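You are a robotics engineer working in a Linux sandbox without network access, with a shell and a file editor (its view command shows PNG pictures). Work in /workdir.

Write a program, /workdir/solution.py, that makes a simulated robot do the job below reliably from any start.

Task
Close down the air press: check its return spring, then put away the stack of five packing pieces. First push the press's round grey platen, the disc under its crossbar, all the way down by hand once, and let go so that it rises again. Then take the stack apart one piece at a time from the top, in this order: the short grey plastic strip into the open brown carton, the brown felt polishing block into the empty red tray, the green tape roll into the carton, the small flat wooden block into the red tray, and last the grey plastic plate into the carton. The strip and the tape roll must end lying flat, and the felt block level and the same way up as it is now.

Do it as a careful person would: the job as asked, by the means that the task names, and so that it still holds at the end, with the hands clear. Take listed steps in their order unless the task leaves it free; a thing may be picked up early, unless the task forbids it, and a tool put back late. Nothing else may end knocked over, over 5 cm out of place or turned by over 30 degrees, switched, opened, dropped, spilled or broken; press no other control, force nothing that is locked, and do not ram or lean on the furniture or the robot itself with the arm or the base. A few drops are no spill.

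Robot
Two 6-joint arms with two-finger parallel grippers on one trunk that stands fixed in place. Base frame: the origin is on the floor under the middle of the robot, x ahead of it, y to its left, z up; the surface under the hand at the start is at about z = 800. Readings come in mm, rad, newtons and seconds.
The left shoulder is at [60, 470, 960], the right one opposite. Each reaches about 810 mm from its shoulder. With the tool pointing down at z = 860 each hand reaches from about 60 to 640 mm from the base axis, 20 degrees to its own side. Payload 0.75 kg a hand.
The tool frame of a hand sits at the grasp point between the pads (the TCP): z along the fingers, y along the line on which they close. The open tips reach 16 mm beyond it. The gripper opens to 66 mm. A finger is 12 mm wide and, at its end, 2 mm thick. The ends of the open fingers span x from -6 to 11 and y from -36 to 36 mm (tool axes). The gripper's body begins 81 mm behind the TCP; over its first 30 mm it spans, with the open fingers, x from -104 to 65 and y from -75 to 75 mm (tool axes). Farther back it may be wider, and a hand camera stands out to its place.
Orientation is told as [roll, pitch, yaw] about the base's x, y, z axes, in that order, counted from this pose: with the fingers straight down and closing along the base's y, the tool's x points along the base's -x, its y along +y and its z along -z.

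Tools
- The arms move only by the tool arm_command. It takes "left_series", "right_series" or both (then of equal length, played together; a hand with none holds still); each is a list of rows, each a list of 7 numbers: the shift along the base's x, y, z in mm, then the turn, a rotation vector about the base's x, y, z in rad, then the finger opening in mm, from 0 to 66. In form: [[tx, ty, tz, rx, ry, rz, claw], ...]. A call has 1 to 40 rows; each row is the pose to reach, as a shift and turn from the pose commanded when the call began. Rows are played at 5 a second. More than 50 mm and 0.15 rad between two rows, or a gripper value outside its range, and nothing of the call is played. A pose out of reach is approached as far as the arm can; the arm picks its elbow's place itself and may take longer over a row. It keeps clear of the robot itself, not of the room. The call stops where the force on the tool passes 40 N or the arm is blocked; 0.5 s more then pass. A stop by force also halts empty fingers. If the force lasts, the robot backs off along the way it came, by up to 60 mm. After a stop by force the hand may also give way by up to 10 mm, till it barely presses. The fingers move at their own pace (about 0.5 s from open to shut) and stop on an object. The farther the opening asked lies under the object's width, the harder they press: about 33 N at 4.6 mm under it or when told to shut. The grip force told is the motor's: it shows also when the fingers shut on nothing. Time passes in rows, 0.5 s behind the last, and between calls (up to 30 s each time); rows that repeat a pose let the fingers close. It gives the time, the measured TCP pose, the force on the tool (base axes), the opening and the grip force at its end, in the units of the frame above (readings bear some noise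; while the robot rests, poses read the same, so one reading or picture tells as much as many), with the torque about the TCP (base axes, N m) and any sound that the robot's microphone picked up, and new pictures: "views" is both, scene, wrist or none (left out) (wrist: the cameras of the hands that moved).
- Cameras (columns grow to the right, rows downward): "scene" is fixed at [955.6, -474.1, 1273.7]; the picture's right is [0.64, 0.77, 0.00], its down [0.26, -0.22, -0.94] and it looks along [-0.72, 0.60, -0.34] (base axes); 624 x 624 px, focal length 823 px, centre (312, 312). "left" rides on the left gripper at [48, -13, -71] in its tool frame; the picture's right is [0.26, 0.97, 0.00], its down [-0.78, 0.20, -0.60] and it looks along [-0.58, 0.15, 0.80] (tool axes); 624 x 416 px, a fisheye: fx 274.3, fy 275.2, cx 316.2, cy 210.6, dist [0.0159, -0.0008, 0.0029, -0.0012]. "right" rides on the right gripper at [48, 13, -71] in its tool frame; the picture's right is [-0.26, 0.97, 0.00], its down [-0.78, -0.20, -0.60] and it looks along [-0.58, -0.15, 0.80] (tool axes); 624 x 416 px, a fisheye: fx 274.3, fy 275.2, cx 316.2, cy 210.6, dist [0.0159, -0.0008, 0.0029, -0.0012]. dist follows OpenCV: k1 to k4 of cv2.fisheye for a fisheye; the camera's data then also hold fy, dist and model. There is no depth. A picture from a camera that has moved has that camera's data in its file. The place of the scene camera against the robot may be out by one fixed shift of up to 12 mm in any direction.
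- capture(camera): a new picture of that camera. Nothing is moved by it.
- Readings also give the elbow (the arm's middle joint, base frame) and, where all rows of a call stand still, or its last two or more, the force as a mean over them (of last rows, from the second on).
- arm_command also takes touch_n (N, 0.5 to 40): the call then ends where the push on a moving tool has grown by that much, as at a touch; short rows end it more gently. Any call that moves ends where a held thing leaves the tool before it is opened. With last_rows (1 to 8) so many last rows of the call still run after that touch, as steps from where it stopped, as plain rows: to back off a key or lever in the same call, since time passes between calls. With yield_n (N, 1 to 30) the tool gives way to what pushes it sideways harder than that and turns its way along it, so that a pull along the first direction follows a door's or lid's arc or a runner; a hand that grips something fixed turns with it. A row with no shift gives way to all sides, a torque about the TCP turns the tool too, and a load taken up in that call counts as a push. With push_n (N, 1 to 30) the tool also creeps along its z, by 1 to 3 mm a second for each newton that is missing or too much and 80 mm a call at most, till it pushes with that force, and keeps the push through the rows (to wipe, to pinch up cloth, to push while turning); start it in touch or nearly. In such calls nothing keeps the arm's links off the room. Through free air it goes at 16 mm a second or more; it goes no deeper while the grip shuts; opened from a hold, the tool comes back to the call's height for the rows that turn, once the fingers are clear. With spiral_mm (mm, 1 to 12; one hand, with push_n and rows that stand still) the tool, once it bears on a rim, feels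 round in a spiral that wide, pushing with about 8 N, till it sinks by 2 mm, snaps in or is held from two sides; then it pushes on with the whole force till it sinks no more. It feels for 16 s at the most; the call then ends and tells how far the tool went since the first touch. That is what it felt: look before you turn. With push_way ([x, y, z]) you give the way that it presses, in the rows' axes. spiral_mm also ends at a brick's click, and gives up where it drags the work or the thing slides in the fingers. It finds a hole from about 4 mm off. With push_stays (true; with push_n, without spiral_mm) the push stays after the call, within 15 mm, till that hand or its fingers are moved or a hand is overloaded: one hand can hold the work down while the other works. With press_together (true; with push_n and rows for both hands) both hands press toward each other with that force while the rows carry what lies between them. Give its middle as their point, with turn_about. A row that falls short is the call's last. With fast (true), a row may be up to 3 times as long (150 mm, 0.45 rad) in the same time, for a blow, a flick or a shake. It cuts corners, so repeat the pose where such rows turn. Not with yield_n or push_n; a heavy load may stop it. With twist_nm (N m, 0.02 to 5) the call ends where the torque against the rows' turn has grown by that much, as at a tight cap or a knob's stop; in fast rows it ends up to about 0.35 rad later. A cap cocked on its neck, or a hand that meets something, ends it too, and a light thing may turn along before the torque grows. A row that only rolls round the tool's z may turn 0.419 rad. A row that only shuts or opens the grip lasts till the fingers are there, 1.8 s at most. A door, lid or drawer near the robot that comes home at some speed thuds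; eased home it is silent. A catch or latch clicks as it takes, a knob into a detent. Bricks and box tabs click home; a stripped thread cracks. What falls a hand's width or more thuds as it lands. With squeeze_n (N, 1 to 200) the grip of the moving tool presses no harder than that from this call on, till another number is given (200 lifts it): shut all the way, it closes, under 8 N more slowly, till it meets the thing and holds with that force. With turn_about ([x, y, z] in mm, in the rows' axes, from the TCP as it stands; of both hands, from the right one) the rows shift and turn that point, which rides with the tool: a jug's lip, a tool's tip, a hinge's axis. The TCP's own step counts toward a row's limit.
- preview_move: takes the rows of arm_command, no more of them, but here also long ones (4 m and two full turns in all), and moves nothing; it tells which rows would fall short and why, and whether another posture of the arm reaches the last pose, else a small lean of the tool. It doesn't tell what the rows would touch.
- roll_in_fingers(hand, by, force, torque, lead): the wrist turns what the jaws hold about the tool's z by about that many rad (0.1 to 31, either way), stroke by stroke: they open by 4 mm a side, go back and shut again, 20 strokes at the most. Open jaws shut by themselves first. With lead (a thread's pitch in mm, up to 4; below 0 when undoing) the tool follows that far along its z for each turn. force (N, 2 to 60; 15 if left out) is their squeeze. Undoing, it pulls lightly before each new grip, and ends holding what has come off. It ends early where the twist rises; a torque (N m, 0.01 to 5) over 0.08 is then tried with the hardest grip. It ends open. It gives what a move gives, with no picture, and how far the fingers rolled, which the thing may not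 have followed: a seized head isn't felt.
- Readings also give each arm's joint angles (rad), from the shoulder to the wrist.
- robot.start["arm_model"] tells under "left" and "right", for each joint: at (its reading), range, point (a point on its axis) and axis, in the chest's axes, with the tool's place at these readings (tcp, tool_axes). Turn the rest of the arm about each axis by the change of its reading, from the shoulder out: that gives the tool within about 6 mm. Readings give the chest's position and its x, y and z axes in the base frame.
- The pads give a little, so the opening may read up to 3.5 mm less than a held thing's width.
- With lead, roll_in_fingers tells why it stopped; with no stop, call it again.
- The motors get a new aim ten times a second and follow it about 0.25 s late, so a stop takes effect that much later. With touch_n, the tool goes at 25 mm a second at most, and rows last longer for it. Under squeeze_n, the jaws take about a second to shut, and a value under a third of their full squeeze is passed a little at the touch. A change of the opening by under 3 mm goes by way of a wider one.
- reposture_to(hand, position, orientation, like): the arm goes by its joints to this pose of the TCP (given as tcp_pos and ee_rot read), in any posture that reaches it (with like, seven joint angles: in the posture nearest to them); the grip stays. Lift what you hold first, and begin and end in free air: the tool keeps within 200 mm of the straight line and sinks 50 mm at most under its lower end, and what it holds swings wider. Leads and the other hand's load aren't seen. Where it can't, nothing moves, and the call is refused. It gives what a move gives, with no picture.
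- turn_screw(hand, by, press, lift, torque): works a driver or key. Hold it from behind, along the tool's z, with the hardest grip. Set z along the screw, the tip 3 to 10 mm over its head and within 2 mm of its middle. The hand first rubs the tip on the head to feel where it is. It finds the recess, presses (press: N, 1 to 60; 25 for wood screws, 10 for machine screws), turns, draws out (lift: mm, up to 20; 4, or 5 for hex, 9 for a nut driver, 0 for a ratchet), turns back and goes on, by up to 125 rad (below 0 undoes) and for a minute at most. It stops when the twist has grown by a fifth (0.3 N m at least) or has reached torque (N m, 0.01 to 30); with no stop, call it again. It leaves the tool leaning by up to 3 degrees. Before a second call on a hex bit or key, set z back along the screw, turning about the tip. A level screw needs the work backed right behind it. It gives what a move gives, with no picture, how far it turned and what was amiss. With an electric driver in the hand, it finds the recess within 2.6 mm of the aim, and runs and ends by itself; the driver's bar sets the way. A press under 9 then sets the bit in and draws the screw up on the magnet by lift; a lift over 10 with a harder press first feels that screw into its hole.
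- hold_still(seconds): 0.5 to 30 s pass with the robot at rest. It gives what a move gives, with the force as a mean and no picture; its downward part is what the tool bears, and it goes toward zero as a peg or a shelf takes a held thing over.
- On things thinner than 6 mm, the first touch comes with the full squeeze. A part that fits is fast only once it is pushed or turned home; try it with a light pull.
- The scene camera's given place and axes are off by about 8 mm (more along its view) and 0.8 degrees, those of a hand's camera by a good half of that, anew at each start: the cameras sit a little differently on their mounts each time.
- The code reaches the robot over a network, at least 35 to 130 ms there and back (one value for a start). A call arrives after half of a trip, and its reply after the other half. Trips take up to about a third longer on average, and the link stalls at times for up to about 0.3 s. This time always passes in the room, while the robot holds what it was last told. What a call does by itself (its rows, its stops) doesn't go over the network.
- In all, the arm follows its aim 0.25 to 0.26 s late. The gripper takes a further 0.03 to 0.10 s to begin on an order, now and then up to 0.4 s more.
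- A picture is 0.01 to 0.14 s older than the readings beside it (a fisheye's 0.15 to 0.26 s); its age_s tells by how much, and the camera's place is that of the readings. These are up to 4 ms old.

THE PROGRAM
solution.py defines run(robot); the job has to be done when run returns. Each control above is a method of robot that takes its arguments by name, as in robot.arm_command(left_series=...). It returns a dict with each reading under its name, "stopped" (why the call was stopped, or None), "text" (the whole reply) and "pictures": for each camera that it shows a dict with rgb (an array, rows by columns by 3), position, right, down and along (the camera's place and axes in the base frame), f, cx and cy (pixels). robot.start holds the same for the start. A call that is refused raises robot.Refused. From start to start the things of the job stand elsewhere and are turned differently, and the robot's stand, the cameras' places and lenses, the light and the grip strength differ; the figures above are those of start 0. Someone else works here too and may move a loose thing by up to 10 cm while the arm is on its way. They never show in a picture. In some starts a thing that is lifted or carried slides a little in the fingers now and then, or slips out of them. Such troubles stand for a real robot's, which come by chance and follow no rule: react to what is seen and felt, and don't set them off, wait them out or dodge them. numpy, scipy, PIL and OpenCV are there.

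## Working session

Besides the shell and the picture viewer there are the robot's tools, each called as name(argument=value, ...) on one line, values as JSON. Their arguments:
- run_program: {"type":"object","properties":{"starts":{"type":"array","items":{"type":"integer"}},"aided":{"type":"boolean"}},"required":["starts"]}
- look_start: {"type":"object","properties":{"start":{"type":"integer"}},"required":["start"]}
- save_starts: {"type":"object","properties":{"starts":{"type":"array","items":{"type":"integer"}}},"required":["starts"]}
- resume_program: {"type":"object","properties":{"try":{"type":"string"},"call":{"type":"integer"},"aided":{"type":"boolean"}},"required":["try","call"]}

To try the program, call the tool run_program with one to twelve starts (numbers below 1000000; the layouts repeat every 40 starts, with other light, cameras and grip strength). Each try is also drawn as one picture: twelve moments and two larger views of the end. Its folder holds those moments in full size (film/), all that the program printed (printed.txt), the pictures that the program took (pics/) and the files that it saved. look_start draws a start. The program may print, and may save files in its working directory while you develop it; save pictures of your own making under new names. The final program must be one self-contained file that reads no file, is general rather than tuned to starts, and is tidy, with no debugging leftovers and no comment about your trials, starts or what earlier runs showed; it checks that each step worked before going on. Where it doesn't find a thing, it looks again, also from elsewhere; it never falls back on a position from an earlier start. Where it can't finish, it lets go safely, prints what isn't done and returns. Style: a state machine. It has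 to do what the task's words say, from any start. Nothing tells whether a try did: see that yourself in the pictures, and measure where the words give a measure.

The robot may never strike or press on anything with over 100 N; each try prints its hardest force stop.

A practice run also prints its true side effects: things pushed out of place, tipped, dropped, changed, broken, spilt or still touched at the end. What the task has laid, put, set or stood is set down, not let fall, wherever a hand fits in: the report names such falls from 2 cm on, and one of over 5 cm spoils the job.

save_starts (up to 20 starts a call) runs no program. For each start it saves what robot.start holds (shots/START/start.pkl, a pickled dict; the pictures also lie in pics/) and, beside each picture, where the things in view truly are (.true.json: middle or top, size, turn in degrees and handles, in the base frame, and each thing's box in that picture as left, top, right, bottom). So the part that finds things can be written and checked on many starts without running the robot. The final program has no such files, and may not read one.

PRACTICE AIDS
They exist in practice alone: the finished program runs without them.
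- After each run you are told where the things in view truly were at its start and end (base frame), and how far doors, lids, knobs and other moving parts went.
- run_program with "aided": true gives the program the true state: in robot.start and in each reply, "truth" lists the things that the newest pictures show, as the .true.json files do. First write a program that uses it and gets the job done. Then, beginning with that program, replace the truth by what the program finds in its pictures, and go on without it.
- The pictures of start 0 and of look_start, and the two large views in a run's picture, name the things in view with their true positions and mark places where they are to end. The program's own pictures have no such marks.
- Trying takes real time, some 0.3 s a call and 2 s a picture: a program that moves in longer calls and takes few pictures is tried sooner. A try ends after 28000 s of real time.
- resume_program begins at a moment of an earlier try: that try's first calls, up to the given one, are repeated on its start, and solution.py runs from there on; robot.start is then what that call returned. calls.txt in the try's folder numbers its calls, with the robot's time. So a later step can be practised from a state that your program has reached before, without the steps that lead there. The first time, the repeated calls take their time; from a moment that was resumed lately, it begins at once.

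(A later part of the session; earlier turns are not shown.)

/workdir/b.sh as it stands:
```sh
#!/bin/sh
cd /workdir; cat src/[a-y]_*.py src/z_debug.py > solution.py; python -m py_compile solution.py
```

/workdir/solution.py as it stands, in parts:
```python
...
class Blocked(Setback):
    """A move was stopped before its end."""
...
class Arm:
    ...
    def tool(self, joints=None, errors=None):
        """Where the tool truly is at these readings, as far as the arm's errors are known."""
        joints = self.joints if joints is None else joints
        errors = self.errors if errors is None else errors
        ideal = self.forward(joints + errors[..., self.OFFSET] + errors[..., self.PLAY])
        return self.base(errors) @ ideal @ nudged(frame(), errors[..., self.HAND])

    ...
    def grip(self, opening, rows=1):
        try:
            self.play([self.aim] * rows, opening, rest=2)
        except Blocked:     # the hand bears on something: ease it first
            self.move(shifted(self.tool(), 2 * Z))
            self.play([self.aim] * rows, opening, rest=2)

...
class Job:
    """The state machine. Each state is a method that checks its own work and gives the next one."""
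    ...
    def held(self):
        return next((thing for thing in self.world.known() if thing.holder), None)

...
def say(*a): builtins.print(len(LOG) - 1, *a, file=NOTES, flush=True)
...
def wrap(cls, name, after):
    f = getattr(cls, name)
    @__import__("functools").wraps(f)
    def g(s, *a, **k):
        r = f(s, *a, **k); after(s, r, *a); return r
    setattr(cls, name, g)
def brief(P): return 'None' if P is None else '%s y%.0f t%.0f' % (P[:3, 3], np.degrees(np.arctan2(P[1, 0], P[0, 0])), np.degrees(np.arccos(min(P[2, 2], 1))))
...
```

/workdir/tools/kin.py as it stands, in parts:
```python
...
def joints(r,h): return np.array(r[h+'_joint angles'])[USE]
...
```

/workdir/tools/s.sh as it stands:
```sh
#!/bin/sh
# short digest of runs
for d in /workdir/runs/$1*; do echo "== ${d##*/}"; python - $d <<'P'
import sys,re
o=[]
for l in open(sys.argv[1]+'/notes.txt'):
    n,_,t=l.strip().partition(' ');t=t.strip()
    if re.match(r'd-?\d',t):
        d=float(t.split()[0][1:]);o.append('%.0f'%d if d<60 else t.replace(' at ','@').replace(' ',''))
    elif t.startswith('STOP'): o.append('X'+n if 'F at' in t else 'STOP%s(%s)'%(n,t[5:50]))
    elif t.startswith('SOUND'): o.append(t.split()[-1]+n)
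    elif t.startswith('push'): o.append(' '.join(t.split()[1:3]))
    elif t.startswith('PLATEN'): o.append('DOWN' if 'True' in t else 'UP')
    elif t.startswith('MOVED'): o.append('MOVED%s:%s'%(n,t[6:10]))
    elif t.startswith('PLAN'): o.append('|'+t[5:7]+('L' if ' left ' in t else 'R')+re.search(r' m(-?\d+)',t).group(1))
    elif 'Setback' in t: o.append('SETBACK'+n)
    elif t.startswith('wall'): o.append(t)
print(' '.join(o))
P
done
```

```bash
cd /workdir && cp -r src tmp/src_069; N=4 python tmp/l1.py 069_start323 36 41 | cut -c1-200; cat tmp/exp20.py | head -30; grep -h "left the\|slip\|leaves" runs/*/notes.txt | cut -c1-160 | sort | uniq -c | sort -rn | head
```

```text
36  /14 tip [ -6. -24.] -4 F [  7.   3. -10.] lat-51 q 1.02 0.53 M [-3.  2. -2.] 8:1-1 8:1-0 10:3-1 11:1-4
37  /6 tip [-10. -25.] -34 F [ 36.   3. -12.] lat-51 q 0.94 0.60 M [-4. 12.  7.] 8:1-0 9:1-3 10:1-4 12:3-0
38  /2 tip [-10. -25.] -34 F [ 34.   4. -13.] lat-50 q 0.94 0.60 M [-3. 11.  7.] 8:1-0 10:1-3 10:1-4 12:3-0
39 9  /11 tip [-36. -14.] -97 F [-10.  -0.   2.] lat-53 q 0.73 0.79 M [ 0. -4. -1.] 21:0-4 24:1-4 26:1-9 30:0-0
40  /7 tip [-46.   8.] -126 F [ 25.  -2. -10.] lat-66 q 0.64 0.86 M [-0.  9.  7.] 25:1-4 30:0-0 30:0-1 30:0-2
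41  /40 tip [-373.  173.] -151 F [18. -1. -7.] lat-295 q 0.07 1.09 M [ 3.  2. -5.] 30:0-0 30:0-1 30:0-2 30:0-3
def run(robot):
    now=robot.start;robot.start=S0;a=Arm(robot,'right');robot.start=now;a.read(now)
    for bend in (.27,):
        q=np.array([0.45,0.55,bend+a.crook,-.5,.85,.5]);a.follow(np.linspace(a.joints,q,25)[1:]);P=a.forward(a.aim)
        def go(tw,n,tag):
            nonlocal P
            W=P@frame(-a.hand*Z);w=W[:3,3]-a.shoulder;u=unit(w);t=unit(np.cross(Z,u));k=np.arange(1,n+1)
            if tag=='rot': Ws=frame(W[:3,3],about(t,tw*k)@W[:3,:3])
            if tag=='rad': Ws=shifted(W,np.outer(tw*k,u))
            if tag=='tan': Ws=frame(a.shoulder+about(t,tw*k/600)@w,W[:3,:3])
            Ps=Ws@frame(a.hand*Z);r=robot.arm_command(right_series=np.c_[twist_between(P,Ps),66+0*k].tolist());P=Ps[-1];a.read(r)
            d=(a.joints-a.solve(P,0)[0])*1e3;return '%.0f F%.0f'%(d[2],u@a.force)
        for tag,s,n in (('rot',.04,1),('tan',6,1),('rot',.005,8),('tan',.75,8)):
            say('R',tag,s,n,'to and fro',' | '.join(go(sg*s,n,tag) for sg in (1,-1)*6))
        for tag,s,n in (('rot',.005,6),('tan',1,5),('rot',.003,1),('tan',.6,1)):
            for sg in (1,-1): say('R',tag,sg*s,n,' | '.join(go(sg*s,n,tag) for i in range(10)))
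```

```bash
cd /workdir && cat > tmp/exp24.py <<'E'

DROPPED=set();RNG=[None]
real_travel=Job.travel
def travel(job,pose,claw=None,arm=None):
    h=job.held()
    if not h or h.name in DROPPED or h.name[:2] not in WHICH: return real_travel(job,pose,claw,arm)
    DROPPED.add(h.name);a=job.arm;real=a.follow
    def follow(path,claw=None,*x):
        del a.follow;k=int(RNG[0].choice([0.02,RNG[0].uniform(),RNG[0].uniform(),0.99])*len(path))+1
        a.follow(path[:k]);w=a.claw;a.grip(a.opening+8);a.grip(w)
        say('DROP',h.name,k,len(path),brief(a.tool()@h.pose));raise Blocked('dropped')
    a.follow=follow;real_travel(job,pose,claw,arm)
Job.travel=travel
def _init(job,r,*a):
    job.pushed=True;RNG[0]=np.random.default_rng(int(abs(job.arms[0].joints.sum()+job.arms[0].force.sum())*1e4));WHICH[:]=RNG[0].choice(['st','fe','ta','wo','pl'],3,replace=False)
WHICH=[]
wrap(Job,'__init__',_init)
E
./b.sh; cat tmp/exp24.py >> solution.py; python -m py_compile solution.py; sed -i "s/    elif 'Setback' in t:/    elif t.startswith('DROP'): o.append('DROP'+n)\n    elif 'Setback' in t:/" tools/s.sh
```

```text
(no output)
```

run_program(starts=[320,321,324,325,328,329])

```text
start 320: the program ran to its end; ended at 498 s after 121 calls; force stops 2, the hardest at 40 N; side effects: none; picture: runs/070_start320/film.png
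truly, at the start (base frame, mm): press platen middle [651.0, -43.0, 946.0], slid to -0.0 (shut 0.0, open 70.0); short grey plastic strip middle [360.0, -30.0, 882.0], turned -90.0 degrees; coaster carton middle [411.0, 162.0, 822.0], turned 75.0 degrees; felt polishing block middle [360.0, -30.0, 858.0], turned -90.0 degrees; red parts tray middle [310.0, -171.0, 816.0], turned -10.0 degrees; insulating tape middle [360.0, -30.0, 832.0], turned -90.0 degrees; wooden packing piece middle [360.0, -30.0, 819.0], turned -90.0 degrees; grey plastic plate middle [360.0, -30.0, 807.0], turned -90.0 degrees; clamp pad middle [527.0, -134.0, 830.0], slid to -0.0 (shut 0.0, open 30.0); pine blank middle [572.0, 247.0, 834.0], turned -88.0 degrees; pine blank middle [571.0, 247.0, 822.0], turned -88.0 degrees; fittings drawer middle [356.0, 43.0, 675.0], slid to 0.0 (shut 0.0, open 340.0); pine blank middle [572.0, 247.0, 810.0], turned -90.0 degrees
truly, at the end (base frame, mm): press platen middle [651.0, -43.0, 946.0], slid to -0.0 (shut 0.0, open 70.0); short grey plastic strip middle [466.0, 45.0, 809.0], turned -117.0 degrees; coaster carton middle [411.0, 162.0, 822.0], turned 75.0 degrees; felt polishing block middle [360.0, -30.0, 858.0], turned -90.0 degrees; red parts tray middle [310.0, -171.0, 816.0], turned -10.0 degrees; insulating tape middle [360.0, -30.0, 832.0], turned -90.0 degrees; wooden packing piece middle [360.0, -30.0, 819.0], turned -90.0 degrees; grey plastic plate middle [360.0, -30.0, 807.0], turned -90.0 degrees; mill door middle [474.0, -773.0, 1110.0], turned to 0.0 degrees (shut 0.0, open 110.0); clear acrylic offcut middle [444.0, -404.0, 755.0], turned -108.0 degrees; long grey plastic bar middle [520.0, -481.0, 809.0], turned -90.0 degrees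; pine blank middle [569.0, 362.0, 834.0], turned -89.0 degrees; cork scrap middle [607.0, -388.0, 879.0], turned -90.0 degrees; pine blank middle [571.0, 364.0, 822.0], turned -91.0 degrees; pine blank middle [570.0, 362.0, 810.0], turned -88.0 degrees
truly, parts that move: press platen slides from 0 (shut) to 70 (open) mm: -0 at the start, -0 to -0 on the way, -0 at the end; clamp pad slides from 0 (shut) to 30 (open) mm: -0 at the start, -0 to -0 on the way, -0 at the end; fittings drawer slides from 0 (shut) to 340 (open) mm: 0 at the start, 0 to 0 on the way, 0 at the end; transfer pusher slides from 0 (shut) to 122 (open) mm: -0 at the start, -0 to -0 on the way, -0 at the end; mill door turns from 0 (shut) to 110 (open) degrees: 0 at the start, 0 to 0 on the way, 0 at the end
36 Setback in 'carry': dropped
52 Setback in 'reach': the strip is not seen where it should be
68 Setback in 'reach': the strip is not seen where it should be
84 Setback in 'reach': the strip is not seen where it should be
100 Setback in 'reach': the strip is not seen where it should be
118 Setback in 'reach': the strip is not seen where it should be
121 Not done: the strip is not laid in the carton; the felt block is not laid in the red tray; the tape roll is no

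start 321: the program ran to its end; ended at 385 s after 106 calls; force stops 0; side effects: none; picture: runs/070_start321/film.png
truly, at the start (base frame, mm): press platen middle [651.0, -93.0, 946.0], slid to -0.0 (shut 0.0, open 70.0); short grey plastic strip middle [360.0, -80.0, 882.0], turned -90.0 degrees; coaster carton middle [348.0, 107.0, 822.0], turned -8.0 degrees; felt polishing block middle [360.0, -80.0, 858.0], turned -90.0 degrees; red parts tray middle [295.0, -250.0, 816.0], turned -178.0 degrees; insulating tape middle [360.0, -80.0, 832.0], turned -90.0 degrees; wooden packing piece middle [360.0, -80.0, 819.0], turned -90.0 degrees; grey plastic plate middle [360.0, -80.0, 807.0], turned -90.0 degrees; clamp pad middle [527.0, -184.0, 830.0], slid to -0.0 (shut 0.0, open 30.0); pine blank middle [572.0, 197.0, 834.0], turned -88.0 degrees; pine blank middle [571.0, 197.0, 822.0], turned -88.0 degrees; pine blank middle [572.0, 197.0, 810.0], turned -90.0 degrees; blue parts box middle [570.0, 255.0, 822.0], turned -90.0 degrees; fittings drawer middle [356.0, -7.0, 675.0], slid to 0.0 (shut 0.0, open 340.0); black suction head middle [653.0, -345.0, 885.0], turned -90.0 degrees
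truly, at the end (base frame, mm): press platen middle [651.0, -93.0, 946.0], slid to -0.0 (shut 0.0, open 70.0); short grey plastic strip middle [341.0, 66.0, 813.0], turned -5.0 degrees; coaster carton middle [348.0, 107.0, 822.0], turned -8.0 degrees; felt polishing block middle [358.0, -81.0, 858.0], turned -90.0 degrees; red parts tray middle [295.0, -250.0, 816.0], turned -178.0 degrees; insulating tape middle [359.0, -80.0, 832.0], turned -90.0 degrees; wooden packing piece middle [359.0, -80.0, 819.0], turned -90.0 degrees; grey plastic plate middle [360.0, -80.0, 807.0], turned -90.0 degrees; clear acrylic offcut middle [444.0, -454.0, 755.0], turned -108.0 degrees; long grey plastic bar middle [520.0, -531.0, 809.0], turned -90.0 degrees; cork scrap middle [607.0, -438.0, 879.0], turned -90.0 degrees; mill door middle [474.0, -823.0, 1110.0], turned to 0.0 degrees (shut 0.0, open 110.0); pine blank middle [569.0, 312.0, 834.0], turned -89.0 degrees; cork scrap middle [627.0, -439.0, 879.0], turned -90.0 degrees; pine blank middle [570.0, 314.0, 822.0], turned -91.0 degrees
truly, parts that move: press platen slides from 0 (shut) to 70 (open) mm: -0 at the start, -0 to -0 on the way, -0 at the end; clamp pad slides from 0 (shut) to 30 (open) mm: -0 at the start, -0 to -0 on the way, -0 at the end; fittings drawer slides from 0 (shut) to 340 (open) mm: 0 at the start, 0 to 0 on the way, 0 at the end; transfer pusher slides from 0 (shut) to 122 (open) mm: -0 at the start, -0 to -0 on the way, -0 at the end; mill door turns from 0 (shut) to 110 (open) degrees: 0 at the start, 0 to 0 on the way, 0 at the end; packing drawer slides from 0 (shut) to 340 (open) mm: 0 at the start, 0 to 0 on the way, 0 at the end
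38 Setback in 'carry': dropped
52 Setback in 'reach': the hand falls short of its aim
65 Setback in 'reach': the hand falls short of its aim
79 Setback in 'reach': the strip is not seen where it should be
91 Setback in 'choose_grasp': no way is found to bring the strip into the carton
103 Setback in 'choose_grasp': no way is found to bring the strip into the carton
106 Not done: the strip is not laid in the carton; the felt block is not laid in the red tray; the tape roll is no

start 324: the program ran to its end; ended at 512 s after 173 calls; force stops 0; side effects: none; picture: runs/070_start324/film.png
truly, at the start (base frame, mm): press platen middle [651.0, -193.0, 946.0], slid to -0.0 (shut 0.0, open 70.0); short grey plastic strip middle [360.0, -180.0, 882.0], turned -90.0 degrees; coaster carton middle [370.0, 14.0, 822.0], turned -82.0 degrees; felt polishing block middle [360.0, -180.0, 858.0], turned -90.0 degrees; red parts tray middle [302.0, -361.0, 816.0], turned -154.0 degrees; insulating tape middle [360.0, -180.0, 832.0], turned -90.0 degrees; wooden packing piece middle [360.0, -180.0, 819.0], turned -90.0 degrees; grey plastic plate middle [360.0, -180.0, 807.0], turned -90.0 degrees; grooved pine coaster middle [555.0, 505.0, 806.0], turned -82.0 degrees; clamp pad middle [527.0, -284.0, 830.0], slid to -0.0 (shut 0.0, open 30.0); black suction head middle [653.0, -445.0, 885.0], turned -90.0 degrees; cork pad middle [565.0, 365.0, 811.0], turned -90.0 degrees; cork pad middle [566.0, 363.0, 808.0], turned -93.0 degrees; cork pad middle [565.0, 366.0, 805.0], turned -88.0 degrees; green cork tray middle [565.0, 365.0, 809.0], turned -90.0 degrees; grooved pine coaster middle [550.0, 640.0, 806.0], turned -96.0 degrees
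truly, at the end (base frame, mm): press platen middle [651.0, -193.0, 946.0], slid to -0.0 (shut 0.0, open 70.0); short grey plastic strip middle [367.0, 22.0, 812.0], turned 35.0 degrees; coaster carton middle [371.0, 12.0, 822.0], turned -81.0 degrees; felt polishing block middle [317.0, -338.0, 820.0], turned -24.0 degrees; red parts tray middle [302.0, -361.0, 816.0], turned -154.0 degrees; insulating tape middle [400.0, -7.0, 813.0], turned 90.0 degrees; wooden packing piece middle [285.0, -389.0, 808.0], turned -22.0 degrees; grey plastic plate middle [379.0, 13.0, 830.0], turned -82.0 degrees; clear acrylic offcut middle [444.0, -554.0, 755.0], turned -108.0 degrees; clamp pad middle [527.0, -284.0, 830.0], slid to -0.0 (shut 0.0, open 30.0); grooved pine coaster middle [555.0, 505.0, 806.0], turned -82.0 degrees; cork pad middle [565.0, 365.0, 811.0], turned -90.0 degrees; tools drawer middle [356.0, 457.0, 675.0], slid to 0.0 (shut 0.0, open 340.0); cork pad middle [566.0, 363.0, 808.0], turned -93.0 degrees; long grey plastic bar middle [520.0, -631.0, 809.0], turned -90.0 degrees; cork pad middle [565.0, 366.0, 805.0], turned -88.0 degrees
truly, parts that move: press platen slides from 0 (shut) to 70 (open) mm: -0 at the start, -0 to -0 on the way, -0 at the end; clamp pad slides from 0 (shut) to 30 (open) mm: -0 at the start, -0 to -0 on the way, -0 at the end; transfer pusher slides from 0 (shut) to 122 (open) mm: -0 at the start, -0 to -0 on the way, -0 at the end; fittings drawer slides from 0 (shut) to 340 (open) mm: 0 at the start, 0 to 0 on the way, 0 at the end; tools drawer slides from 0 (shut) to 340 (open) mm: 0 at the start, 0 to 0 on the way, 0 at the end
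34 Setback in 'carry': dropped
78 Setback in 'carry': dropped
149 Setback in 'carry': dropped
173 The job is done.

start 325: the program ran to its end; ended at 596 s after 203 calls; force stops 0; side effects: none; picture: runs/070_start325/film.png
truly, at the start (base frame, mm): press platen middle [651.0, -43.0, 946.0], slid to -0.0 (shut 0.0, open 70.0); short grey plastic strip middle [360.0, -30.0, 882.0], turned -90.0 degrees; coaster carton middle [414.0, 131.0, 822.0], turned 77.0 degrees; felt polishing block middle [360.0, -30.0, 858.0], turned -90.0 degrees; red parts tray middle [335.0, -177.0, 816.0], turned -179.0 degrees; insulating tape middle [360.0, -30.0, 832.0], turned -90.0 degrees; wooden packing piece middle [360.0, -30.0, 819.0], turned -90.0 degrees; grey plastic plate middle [360.0, -30.0, 807.0], turned -90.0 degrees; clamp pad middle [527.0, -134.0, 830.0], slid to -0.0 (shut 0.0, open 30.0); pine blank middle [572.0, 247.0, 834.0], turned -88.0 degrees; pine blank middle [571.0, 247.0, 822.0], turned -88.0 degrees; fittings drawer middle [356.0, 43.0, 675.0], slid to 0.0 (shut 0.0, open 340.0)
truly, at the end (base frame, mm): press platen middle [651.0, -43.0, 946.0], slid to -0.0 (shut 0.0, open 70.0); short grey plastic strip middle [393.0, 129.0, 812.0], turned 104.0 degrees; coaster carton middle [414.0, 131.0, 822.0], turned 77.0 degrees; felt polishing block middle [364.0, -162.0, 820.0], turned 132.0 degrees; red parts tray middle [335.0, -177.0, 816.0], turned -179.0 degrees; insulating tape middle [438.0, 144.0, 813.0], turned 15.0 degrees; wooden packing piece middle [309.0, -196.0, 808.0], turned 132.0 degrees; grey plastic plate middle [418.0, 136.0, 830.0], turned -13.0 degrees; mill door middle [474.0, -773.0,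 1110.0], turned to 0.0 degrees (shut 0.0, open 110.0); clear acrylic offcut middle [444.0, -404.0, 755.0], turned -108.0 degrees; long grey plastic bar middle [520.0, -481.0, 809.0], turned -90.0 degrees; pine blank middle [569.0, 362.0, 834.0], turned -89.0 degrees; cork scrap middle [607.0, -387.0, 879.0], turned -90.0 degrees; pine blank middle [570.0, 364.0, 822.0], turned -90.0 degrees
truly, parts that move: press platen slides from 0 (shut) to 70 (open) mm: -0 at the start, -0 to -0 on the way, -0 at the end; clamp pad slides from 0 (shut) to 30 (open) mm: -0 at the start, -0 to -0 on the way, -0 at the end; fittings drawer slides from 0 (shut) to 340 (open) mm: 0 at the start, 0 to 0 on the way, 0 at the end; transfer pusher slides from 0 (shut) to 122 (open) mm: -0 at the start, -0 to -0 on the way, -0 at the end; mill door turns from 0 (shut) to 110 (open) degrees: 0 at the start, 0 to 0 on the way, 0 at the end; packing drawer slides from 0 (shut) to 340 (open) mm: 0 at the start, 0 to 0 on the way, 0 at the end
86 Setback in 'carry': dropped
138 Setback in 'carry': dropped
163 Setback in 'carry': dropped
203 The job is done.

start 328: the program ran to its end; ended at 606 s after 210 calls; force stops 0; side effects: none; picture: runs/070_start328/film.png
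truly, at the start (base frame, mm): press platen middle [651.0, -93.0, 946.0], slid to -0.0 (shut 0.0, open 70.0); short grey plastic strip middle [360.0, -80.0, 882.0], turned -90.0 degrees; coaster carton middle [405.0, 84.0, 822.0], turned 6.0 degrees; felt polishing block middle [360.0, -80.0, 858.0], turned -90.0 degrees; red parts tray middle [324.0, -254.0, 816.0], turned -157.0 degrees; insulating tape middle [360.0, -80.0, 832.0], turned -90.0 degrees; wooden packing piece middle [360.0, -80.0, 819.0], turned -90.0 degrees; grey plastic plate middle [360.0, -80.0, 807.0], turned -90.0 degrees; clamp pad middle [527.0, -184.0, 830.0], slid to -0.0 (shut 0.0, open 30.0); pine blank middle [572.0, 197.0, 834.0], turned -88.0 degrees; pine blank middle [571.0, 197.0, 822.0], turned -88.0 degrees; pine blank middle [572.0, 197.0, 810.0], turned -90.0 degrees; black suction head middle [653.0, -345.0, 885.0], turned -90.0 degrees; grooved pine coaster middle [669.0, -214.0, 864.0], turned -90.0 degrees; fittings drawer middle [356.0, -7.0, 675.0], slid to 0.0 (shut 0.0, open 340.0); blue parts box middle [570.0, 255.0, 822.0], turned -90.0 degrees
truly, at the end (base frame, mm): press platen middle [651.0, -93.0, 946.0], slid to -0.0 (shut 0.0, open 70.0); short grey plastic strip middle [406.0, 62.0, 812.0], turned -14.0 degrees; coaster carton middle [406.0, 84.0, 822.0], turned 5.0 degrees; felt polishing block middle [305.0, -277.0, 820.0], turned 154.0 degrees; red parts tray middle [324.0, -254.0, 816.0], turned -157.0 degrees; insulating tape middle [422.0, 105.0, 813.0], turned 24.0 degrees; wooden packing piece middle [343.0, -224.0, 808.0], turned -29.0 degrees; grey plastic plate middle [414.0, 85.0, 830.0], turned -74.0 degrees; clear acrylic offcut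 middle [444.0, -454.0, 755.0], turned -108.0 degrees; long grey plastic bar middle [520.0, -531.0, 809.0], turned -90.0 degrees; mill door middle [474.0, -823.0, 1110.0], turned to 0.0 degrees (shut 0.0, open 110.0); pine blank middle [569.0, 312.0, 834.0], turned -89.0 degrees; cork scrap middle [627.0, -439.0, 879.0], turned -90.0 degrees; pine blank middle [570.0, 314.0, 822.0], turned -90.0 degrees
truly, parts that move: press platen slides from 0 (shut) to 70 (open) mm: -0 at the start, -0 to -0 on the way, -0 at the end; clamp pad slides from 0 (shut) to 30 (open) mm: -0 at the start, -0 to -0 on the way, -0 at the end; fittings drawer slides from 0 (shut) to 340 (open) mm: 0 at the start, 0 to 0 on the way, 0 at the end; transfer pusher slides from 0 (shut) to 122 (open) mm: -0 at the start, -0 to -0 on the way, -0 at the end; mill door turns from 0 (shut) to 110 (open) degrees: 0 at the start, 0 to 0 on the way, 0 at the end; packing drawer slides from 0 (shut) to 340 (open) mm: 0 at the start, 0 to 0 on the way, 0 at the end
35 Setback in 'carry': dropped
126 Setback in 'carry': dropped
147 Setback in 'carry': stopped in row 22 (right hand): the held thing left the tool; the commanded pose is now th
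174 Setback in 'carry': dropped
210 The job is done.

start 329: the program ran to its end; ended at 459 s after 154 calls; force stops 0; side effects: none; picture: runs/070_start329/film.png
truly, at the start (base frame, mm): press platen middle [651.0, -143.0, 946.0], slid to -0.0 (shut 0.0, open 70.0); short grey plastic strip middle [360.0, -130.0, 882.0], turned -90.0 degrees; coaster carton middle [349.0, 16.0, 822.0], turned -85.0 degrees; felt polishing block middle [360.0, -130.0, 858.0], turned -90.0 degrees; red parts tray middle [328.0, -265.0, 816.0], turned -174.0 degrees; insulating tape middle [360.0, -130.0, 832.0], turned -90.0 degrees; wooden packing piece middle [360.0, -130.0, 819.0], turned -90.0 degrees; grey plastic plate middle [360.0, -130.0, 807.0], turned -90.0 degrees; cork pad middle [565.0, 415.0, 811.0], turned -90.0 degrees; cork pad middle [566.0, 413.0, 808.0], turned -93.0 degrees; cork pad middle [565.0, 416.0, 805.0], turned -88.0 degrees; grooved pine coaster middle [555.0, 555.0, 806.0], turned -82.0 degrees; green cork tray middle [565.0, 415.0, 809.0], turned -90.0 degrees; clamp pad middle [527.0, -234.0, 830.0], slid to -0.0 (shut 0.0, open 30.0); pine blank middle [569.0, 262.0, 834.0], turned -89.0 degrees; pine blank middle [570.0, 264.0, 822.0], turned -90.0 degrees
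truly, at the end (base frame, mm): press platen middle [651.0, -143.0, 946.0], slid to -0.0 (shut 0.0, open 70.0); short grey plastic strip middle [341.0, 32.0, 812.0], turned -141.0 degrees; coaster carton middle [349.0, 16.0, 822.0], turned -85.0 degrees; felt polishing block middle [314.0, -285.0, 820.0], turned -56.0 degrees; red parts tray middle [328.0, -265.0, 816.0], turned -174.0 degrees; insulating tape middle [368.0, -2.0, 813.0], turned 64.0 degrees; wooden packing piece middle [359.0, -252.0, 808.0], turned 123.0 degrees; grey plastic plate middle [347.0, 4.0, 830.0], turned -83.0 degrees; clear acrylic offcut middle [444.0, -504.0, 755.0], turned -108.0 degrees; long grey plastic bar middle [520.0, -581.0, 809.0], turned -90.0 degrees; cork pad middle [565.0, 415.0, 811.0], turned -90.0 degrees; cork pad middle [566.0, 413.0, 808.0], turned -93.0 degrees; green cork tray middle [565.0, 415.0, 809.0], turned -90.0 degrees; grooved pine coaster middle [555.0, 555.0, 806.0], turned -82.0 degrees; cork scrap middle [627.0, -489.0, 879.0], turned -90.0 degrees; clamp pad middle [527.0, -234.0, 830.0], slid to -0.0 (shut 0.0, open 30.0)
truly, parts that move: press platen slides from 0 (shut) to 70 (open) mm: -0 at the start, -0 to -0 on the way, -0 at the end; clamp pad slides from 0 (shut) to 30 (open) mm: -0 at the start, -0 to -0 on the way, -0 at the end; fittings drawer slides from 0 (shut) to 340 (open) mm: 0 at the start, 0 to 0 on the way, 0 at the end; transfer pusher slides from 0 (shut) to 122 (open) mm: -0 at the start, -0 to -0 on the way, -0 at the end
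71 Setback in 'carry': dropped
97 Setback in 'carry': dropped
141 Setback in 'carry': dropped
154 The job is done.
```

```bash
cd /workdir; sh tools/s.sh 070
```

```text
== 070_start320
|stL4 DROP36 SETBACK36 |stL2 SETBACK52 |stL2 SETBACK68 |stL2 SETBACK84 |stL2 SETBACK100 X103 X104 |stL3 SETBACK118 wall robot 719 all 926 cpu 141
== 070_start321
|stL4 DROP38 SETBACK38 |stR4 STOP52(reach 32) SETBACK52 |stR4 STOP65(reach 32) SETBACK65 |stR4 SETBACK79 SETBACK91 SETBACK103 wall robot 561 all 700 cpu 101
== 070_start324
|stR4 thud33 DROP34 SETBACK34 |feR8 |taR1 DROP78 SETBACK78 |taL1 |woR9 |plR3 DROP149 SETBACK149 wall robot 833 all 983 cpu 98
== 070_start325
|stL4 |feR8 |taL5 DROP86 SETBACK86 |taL5 |woR9 DROP138 SETBACK138 |plL6 DROP163 SETBACK163 |plL6 wall robot 902 all 1042 cpu 98
== 070_start328
|stL3 DROP35 SETBACK35 |stL3 |feR8 |taL5 |woR9 DROP126 SETBACK126 |woR9 STOP147(stopped in row 22 (right hand): the held thin) SETBACK147 |plL5 DROP174 SETBACK174 |plL5 wall robot 948 all 1132 cpu 120
== 070_start329
|stR4 |feR8 DROP71 SETBACK71 |taR5 DROP97 SETBACK97 |woR8 |plR6 DROP141 SETBACK141 wall robot 732 all 888 cpu 92
```

```bash
cd /workdir && cat b.sh && ./b.sh && wc -l src/*.py solution.py && diff -r src tmp/src_069 && echo same; cat tmp/exp24.py
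```

```text
#!/bin/sh
cd /workdir; cat src/[a-y]_*.py src/z_debug.py > solution.py; python -m py_compile solution.py
   274 src/a_geometry.py
   224 src/b_arm.py
   467 src/c_vision.py
   398 src/d_plan.py
   306 src/e_job.py
    57 src/z_debug.py
  1726 solution.py
  3452 total
same

DROPPED=set();RNG=[None]
real_travel=Job.travel
def travel(job,pose,claw=None,arm=None):
    h=job.held()
    if not h or h.name in DROPPED or h.name[:2] not in WHICH: return real_travel(job,pose,claw,arm)
    DROPPED.add(h.name);a=job.arm;real=a.follow
    def follow(path,claw=None,*x):
        del a.follow;k=int(RNG[0].choice([0.02,RNG[0].uniform(),RNG[0].uniform(),0.99])*len(path))+1
        a.follow(path[:k]);w=a.claw;a.grip(a.opening+8);a.grip(w)
        say('DROP',h.name,k,len(path),brief(a.tool()@h.pose));raise Blocked('dropped')
    a.follow=follow;real_travel(job,pose,claw,arm)
Job.travel=travel
def _init(job,r,*a):
    job.pushed=True;RNG[0]=np.random.default_rng(int(abs(job.arms[0].joints.sum()+job.arms[0].force.sum())*1e4));WHICH[:]=RNG[0].choice(['st','fe','ta','wo','pl'],3,replace=False)
WHICH=[]
wrap(Job,'__init__',_init)
```

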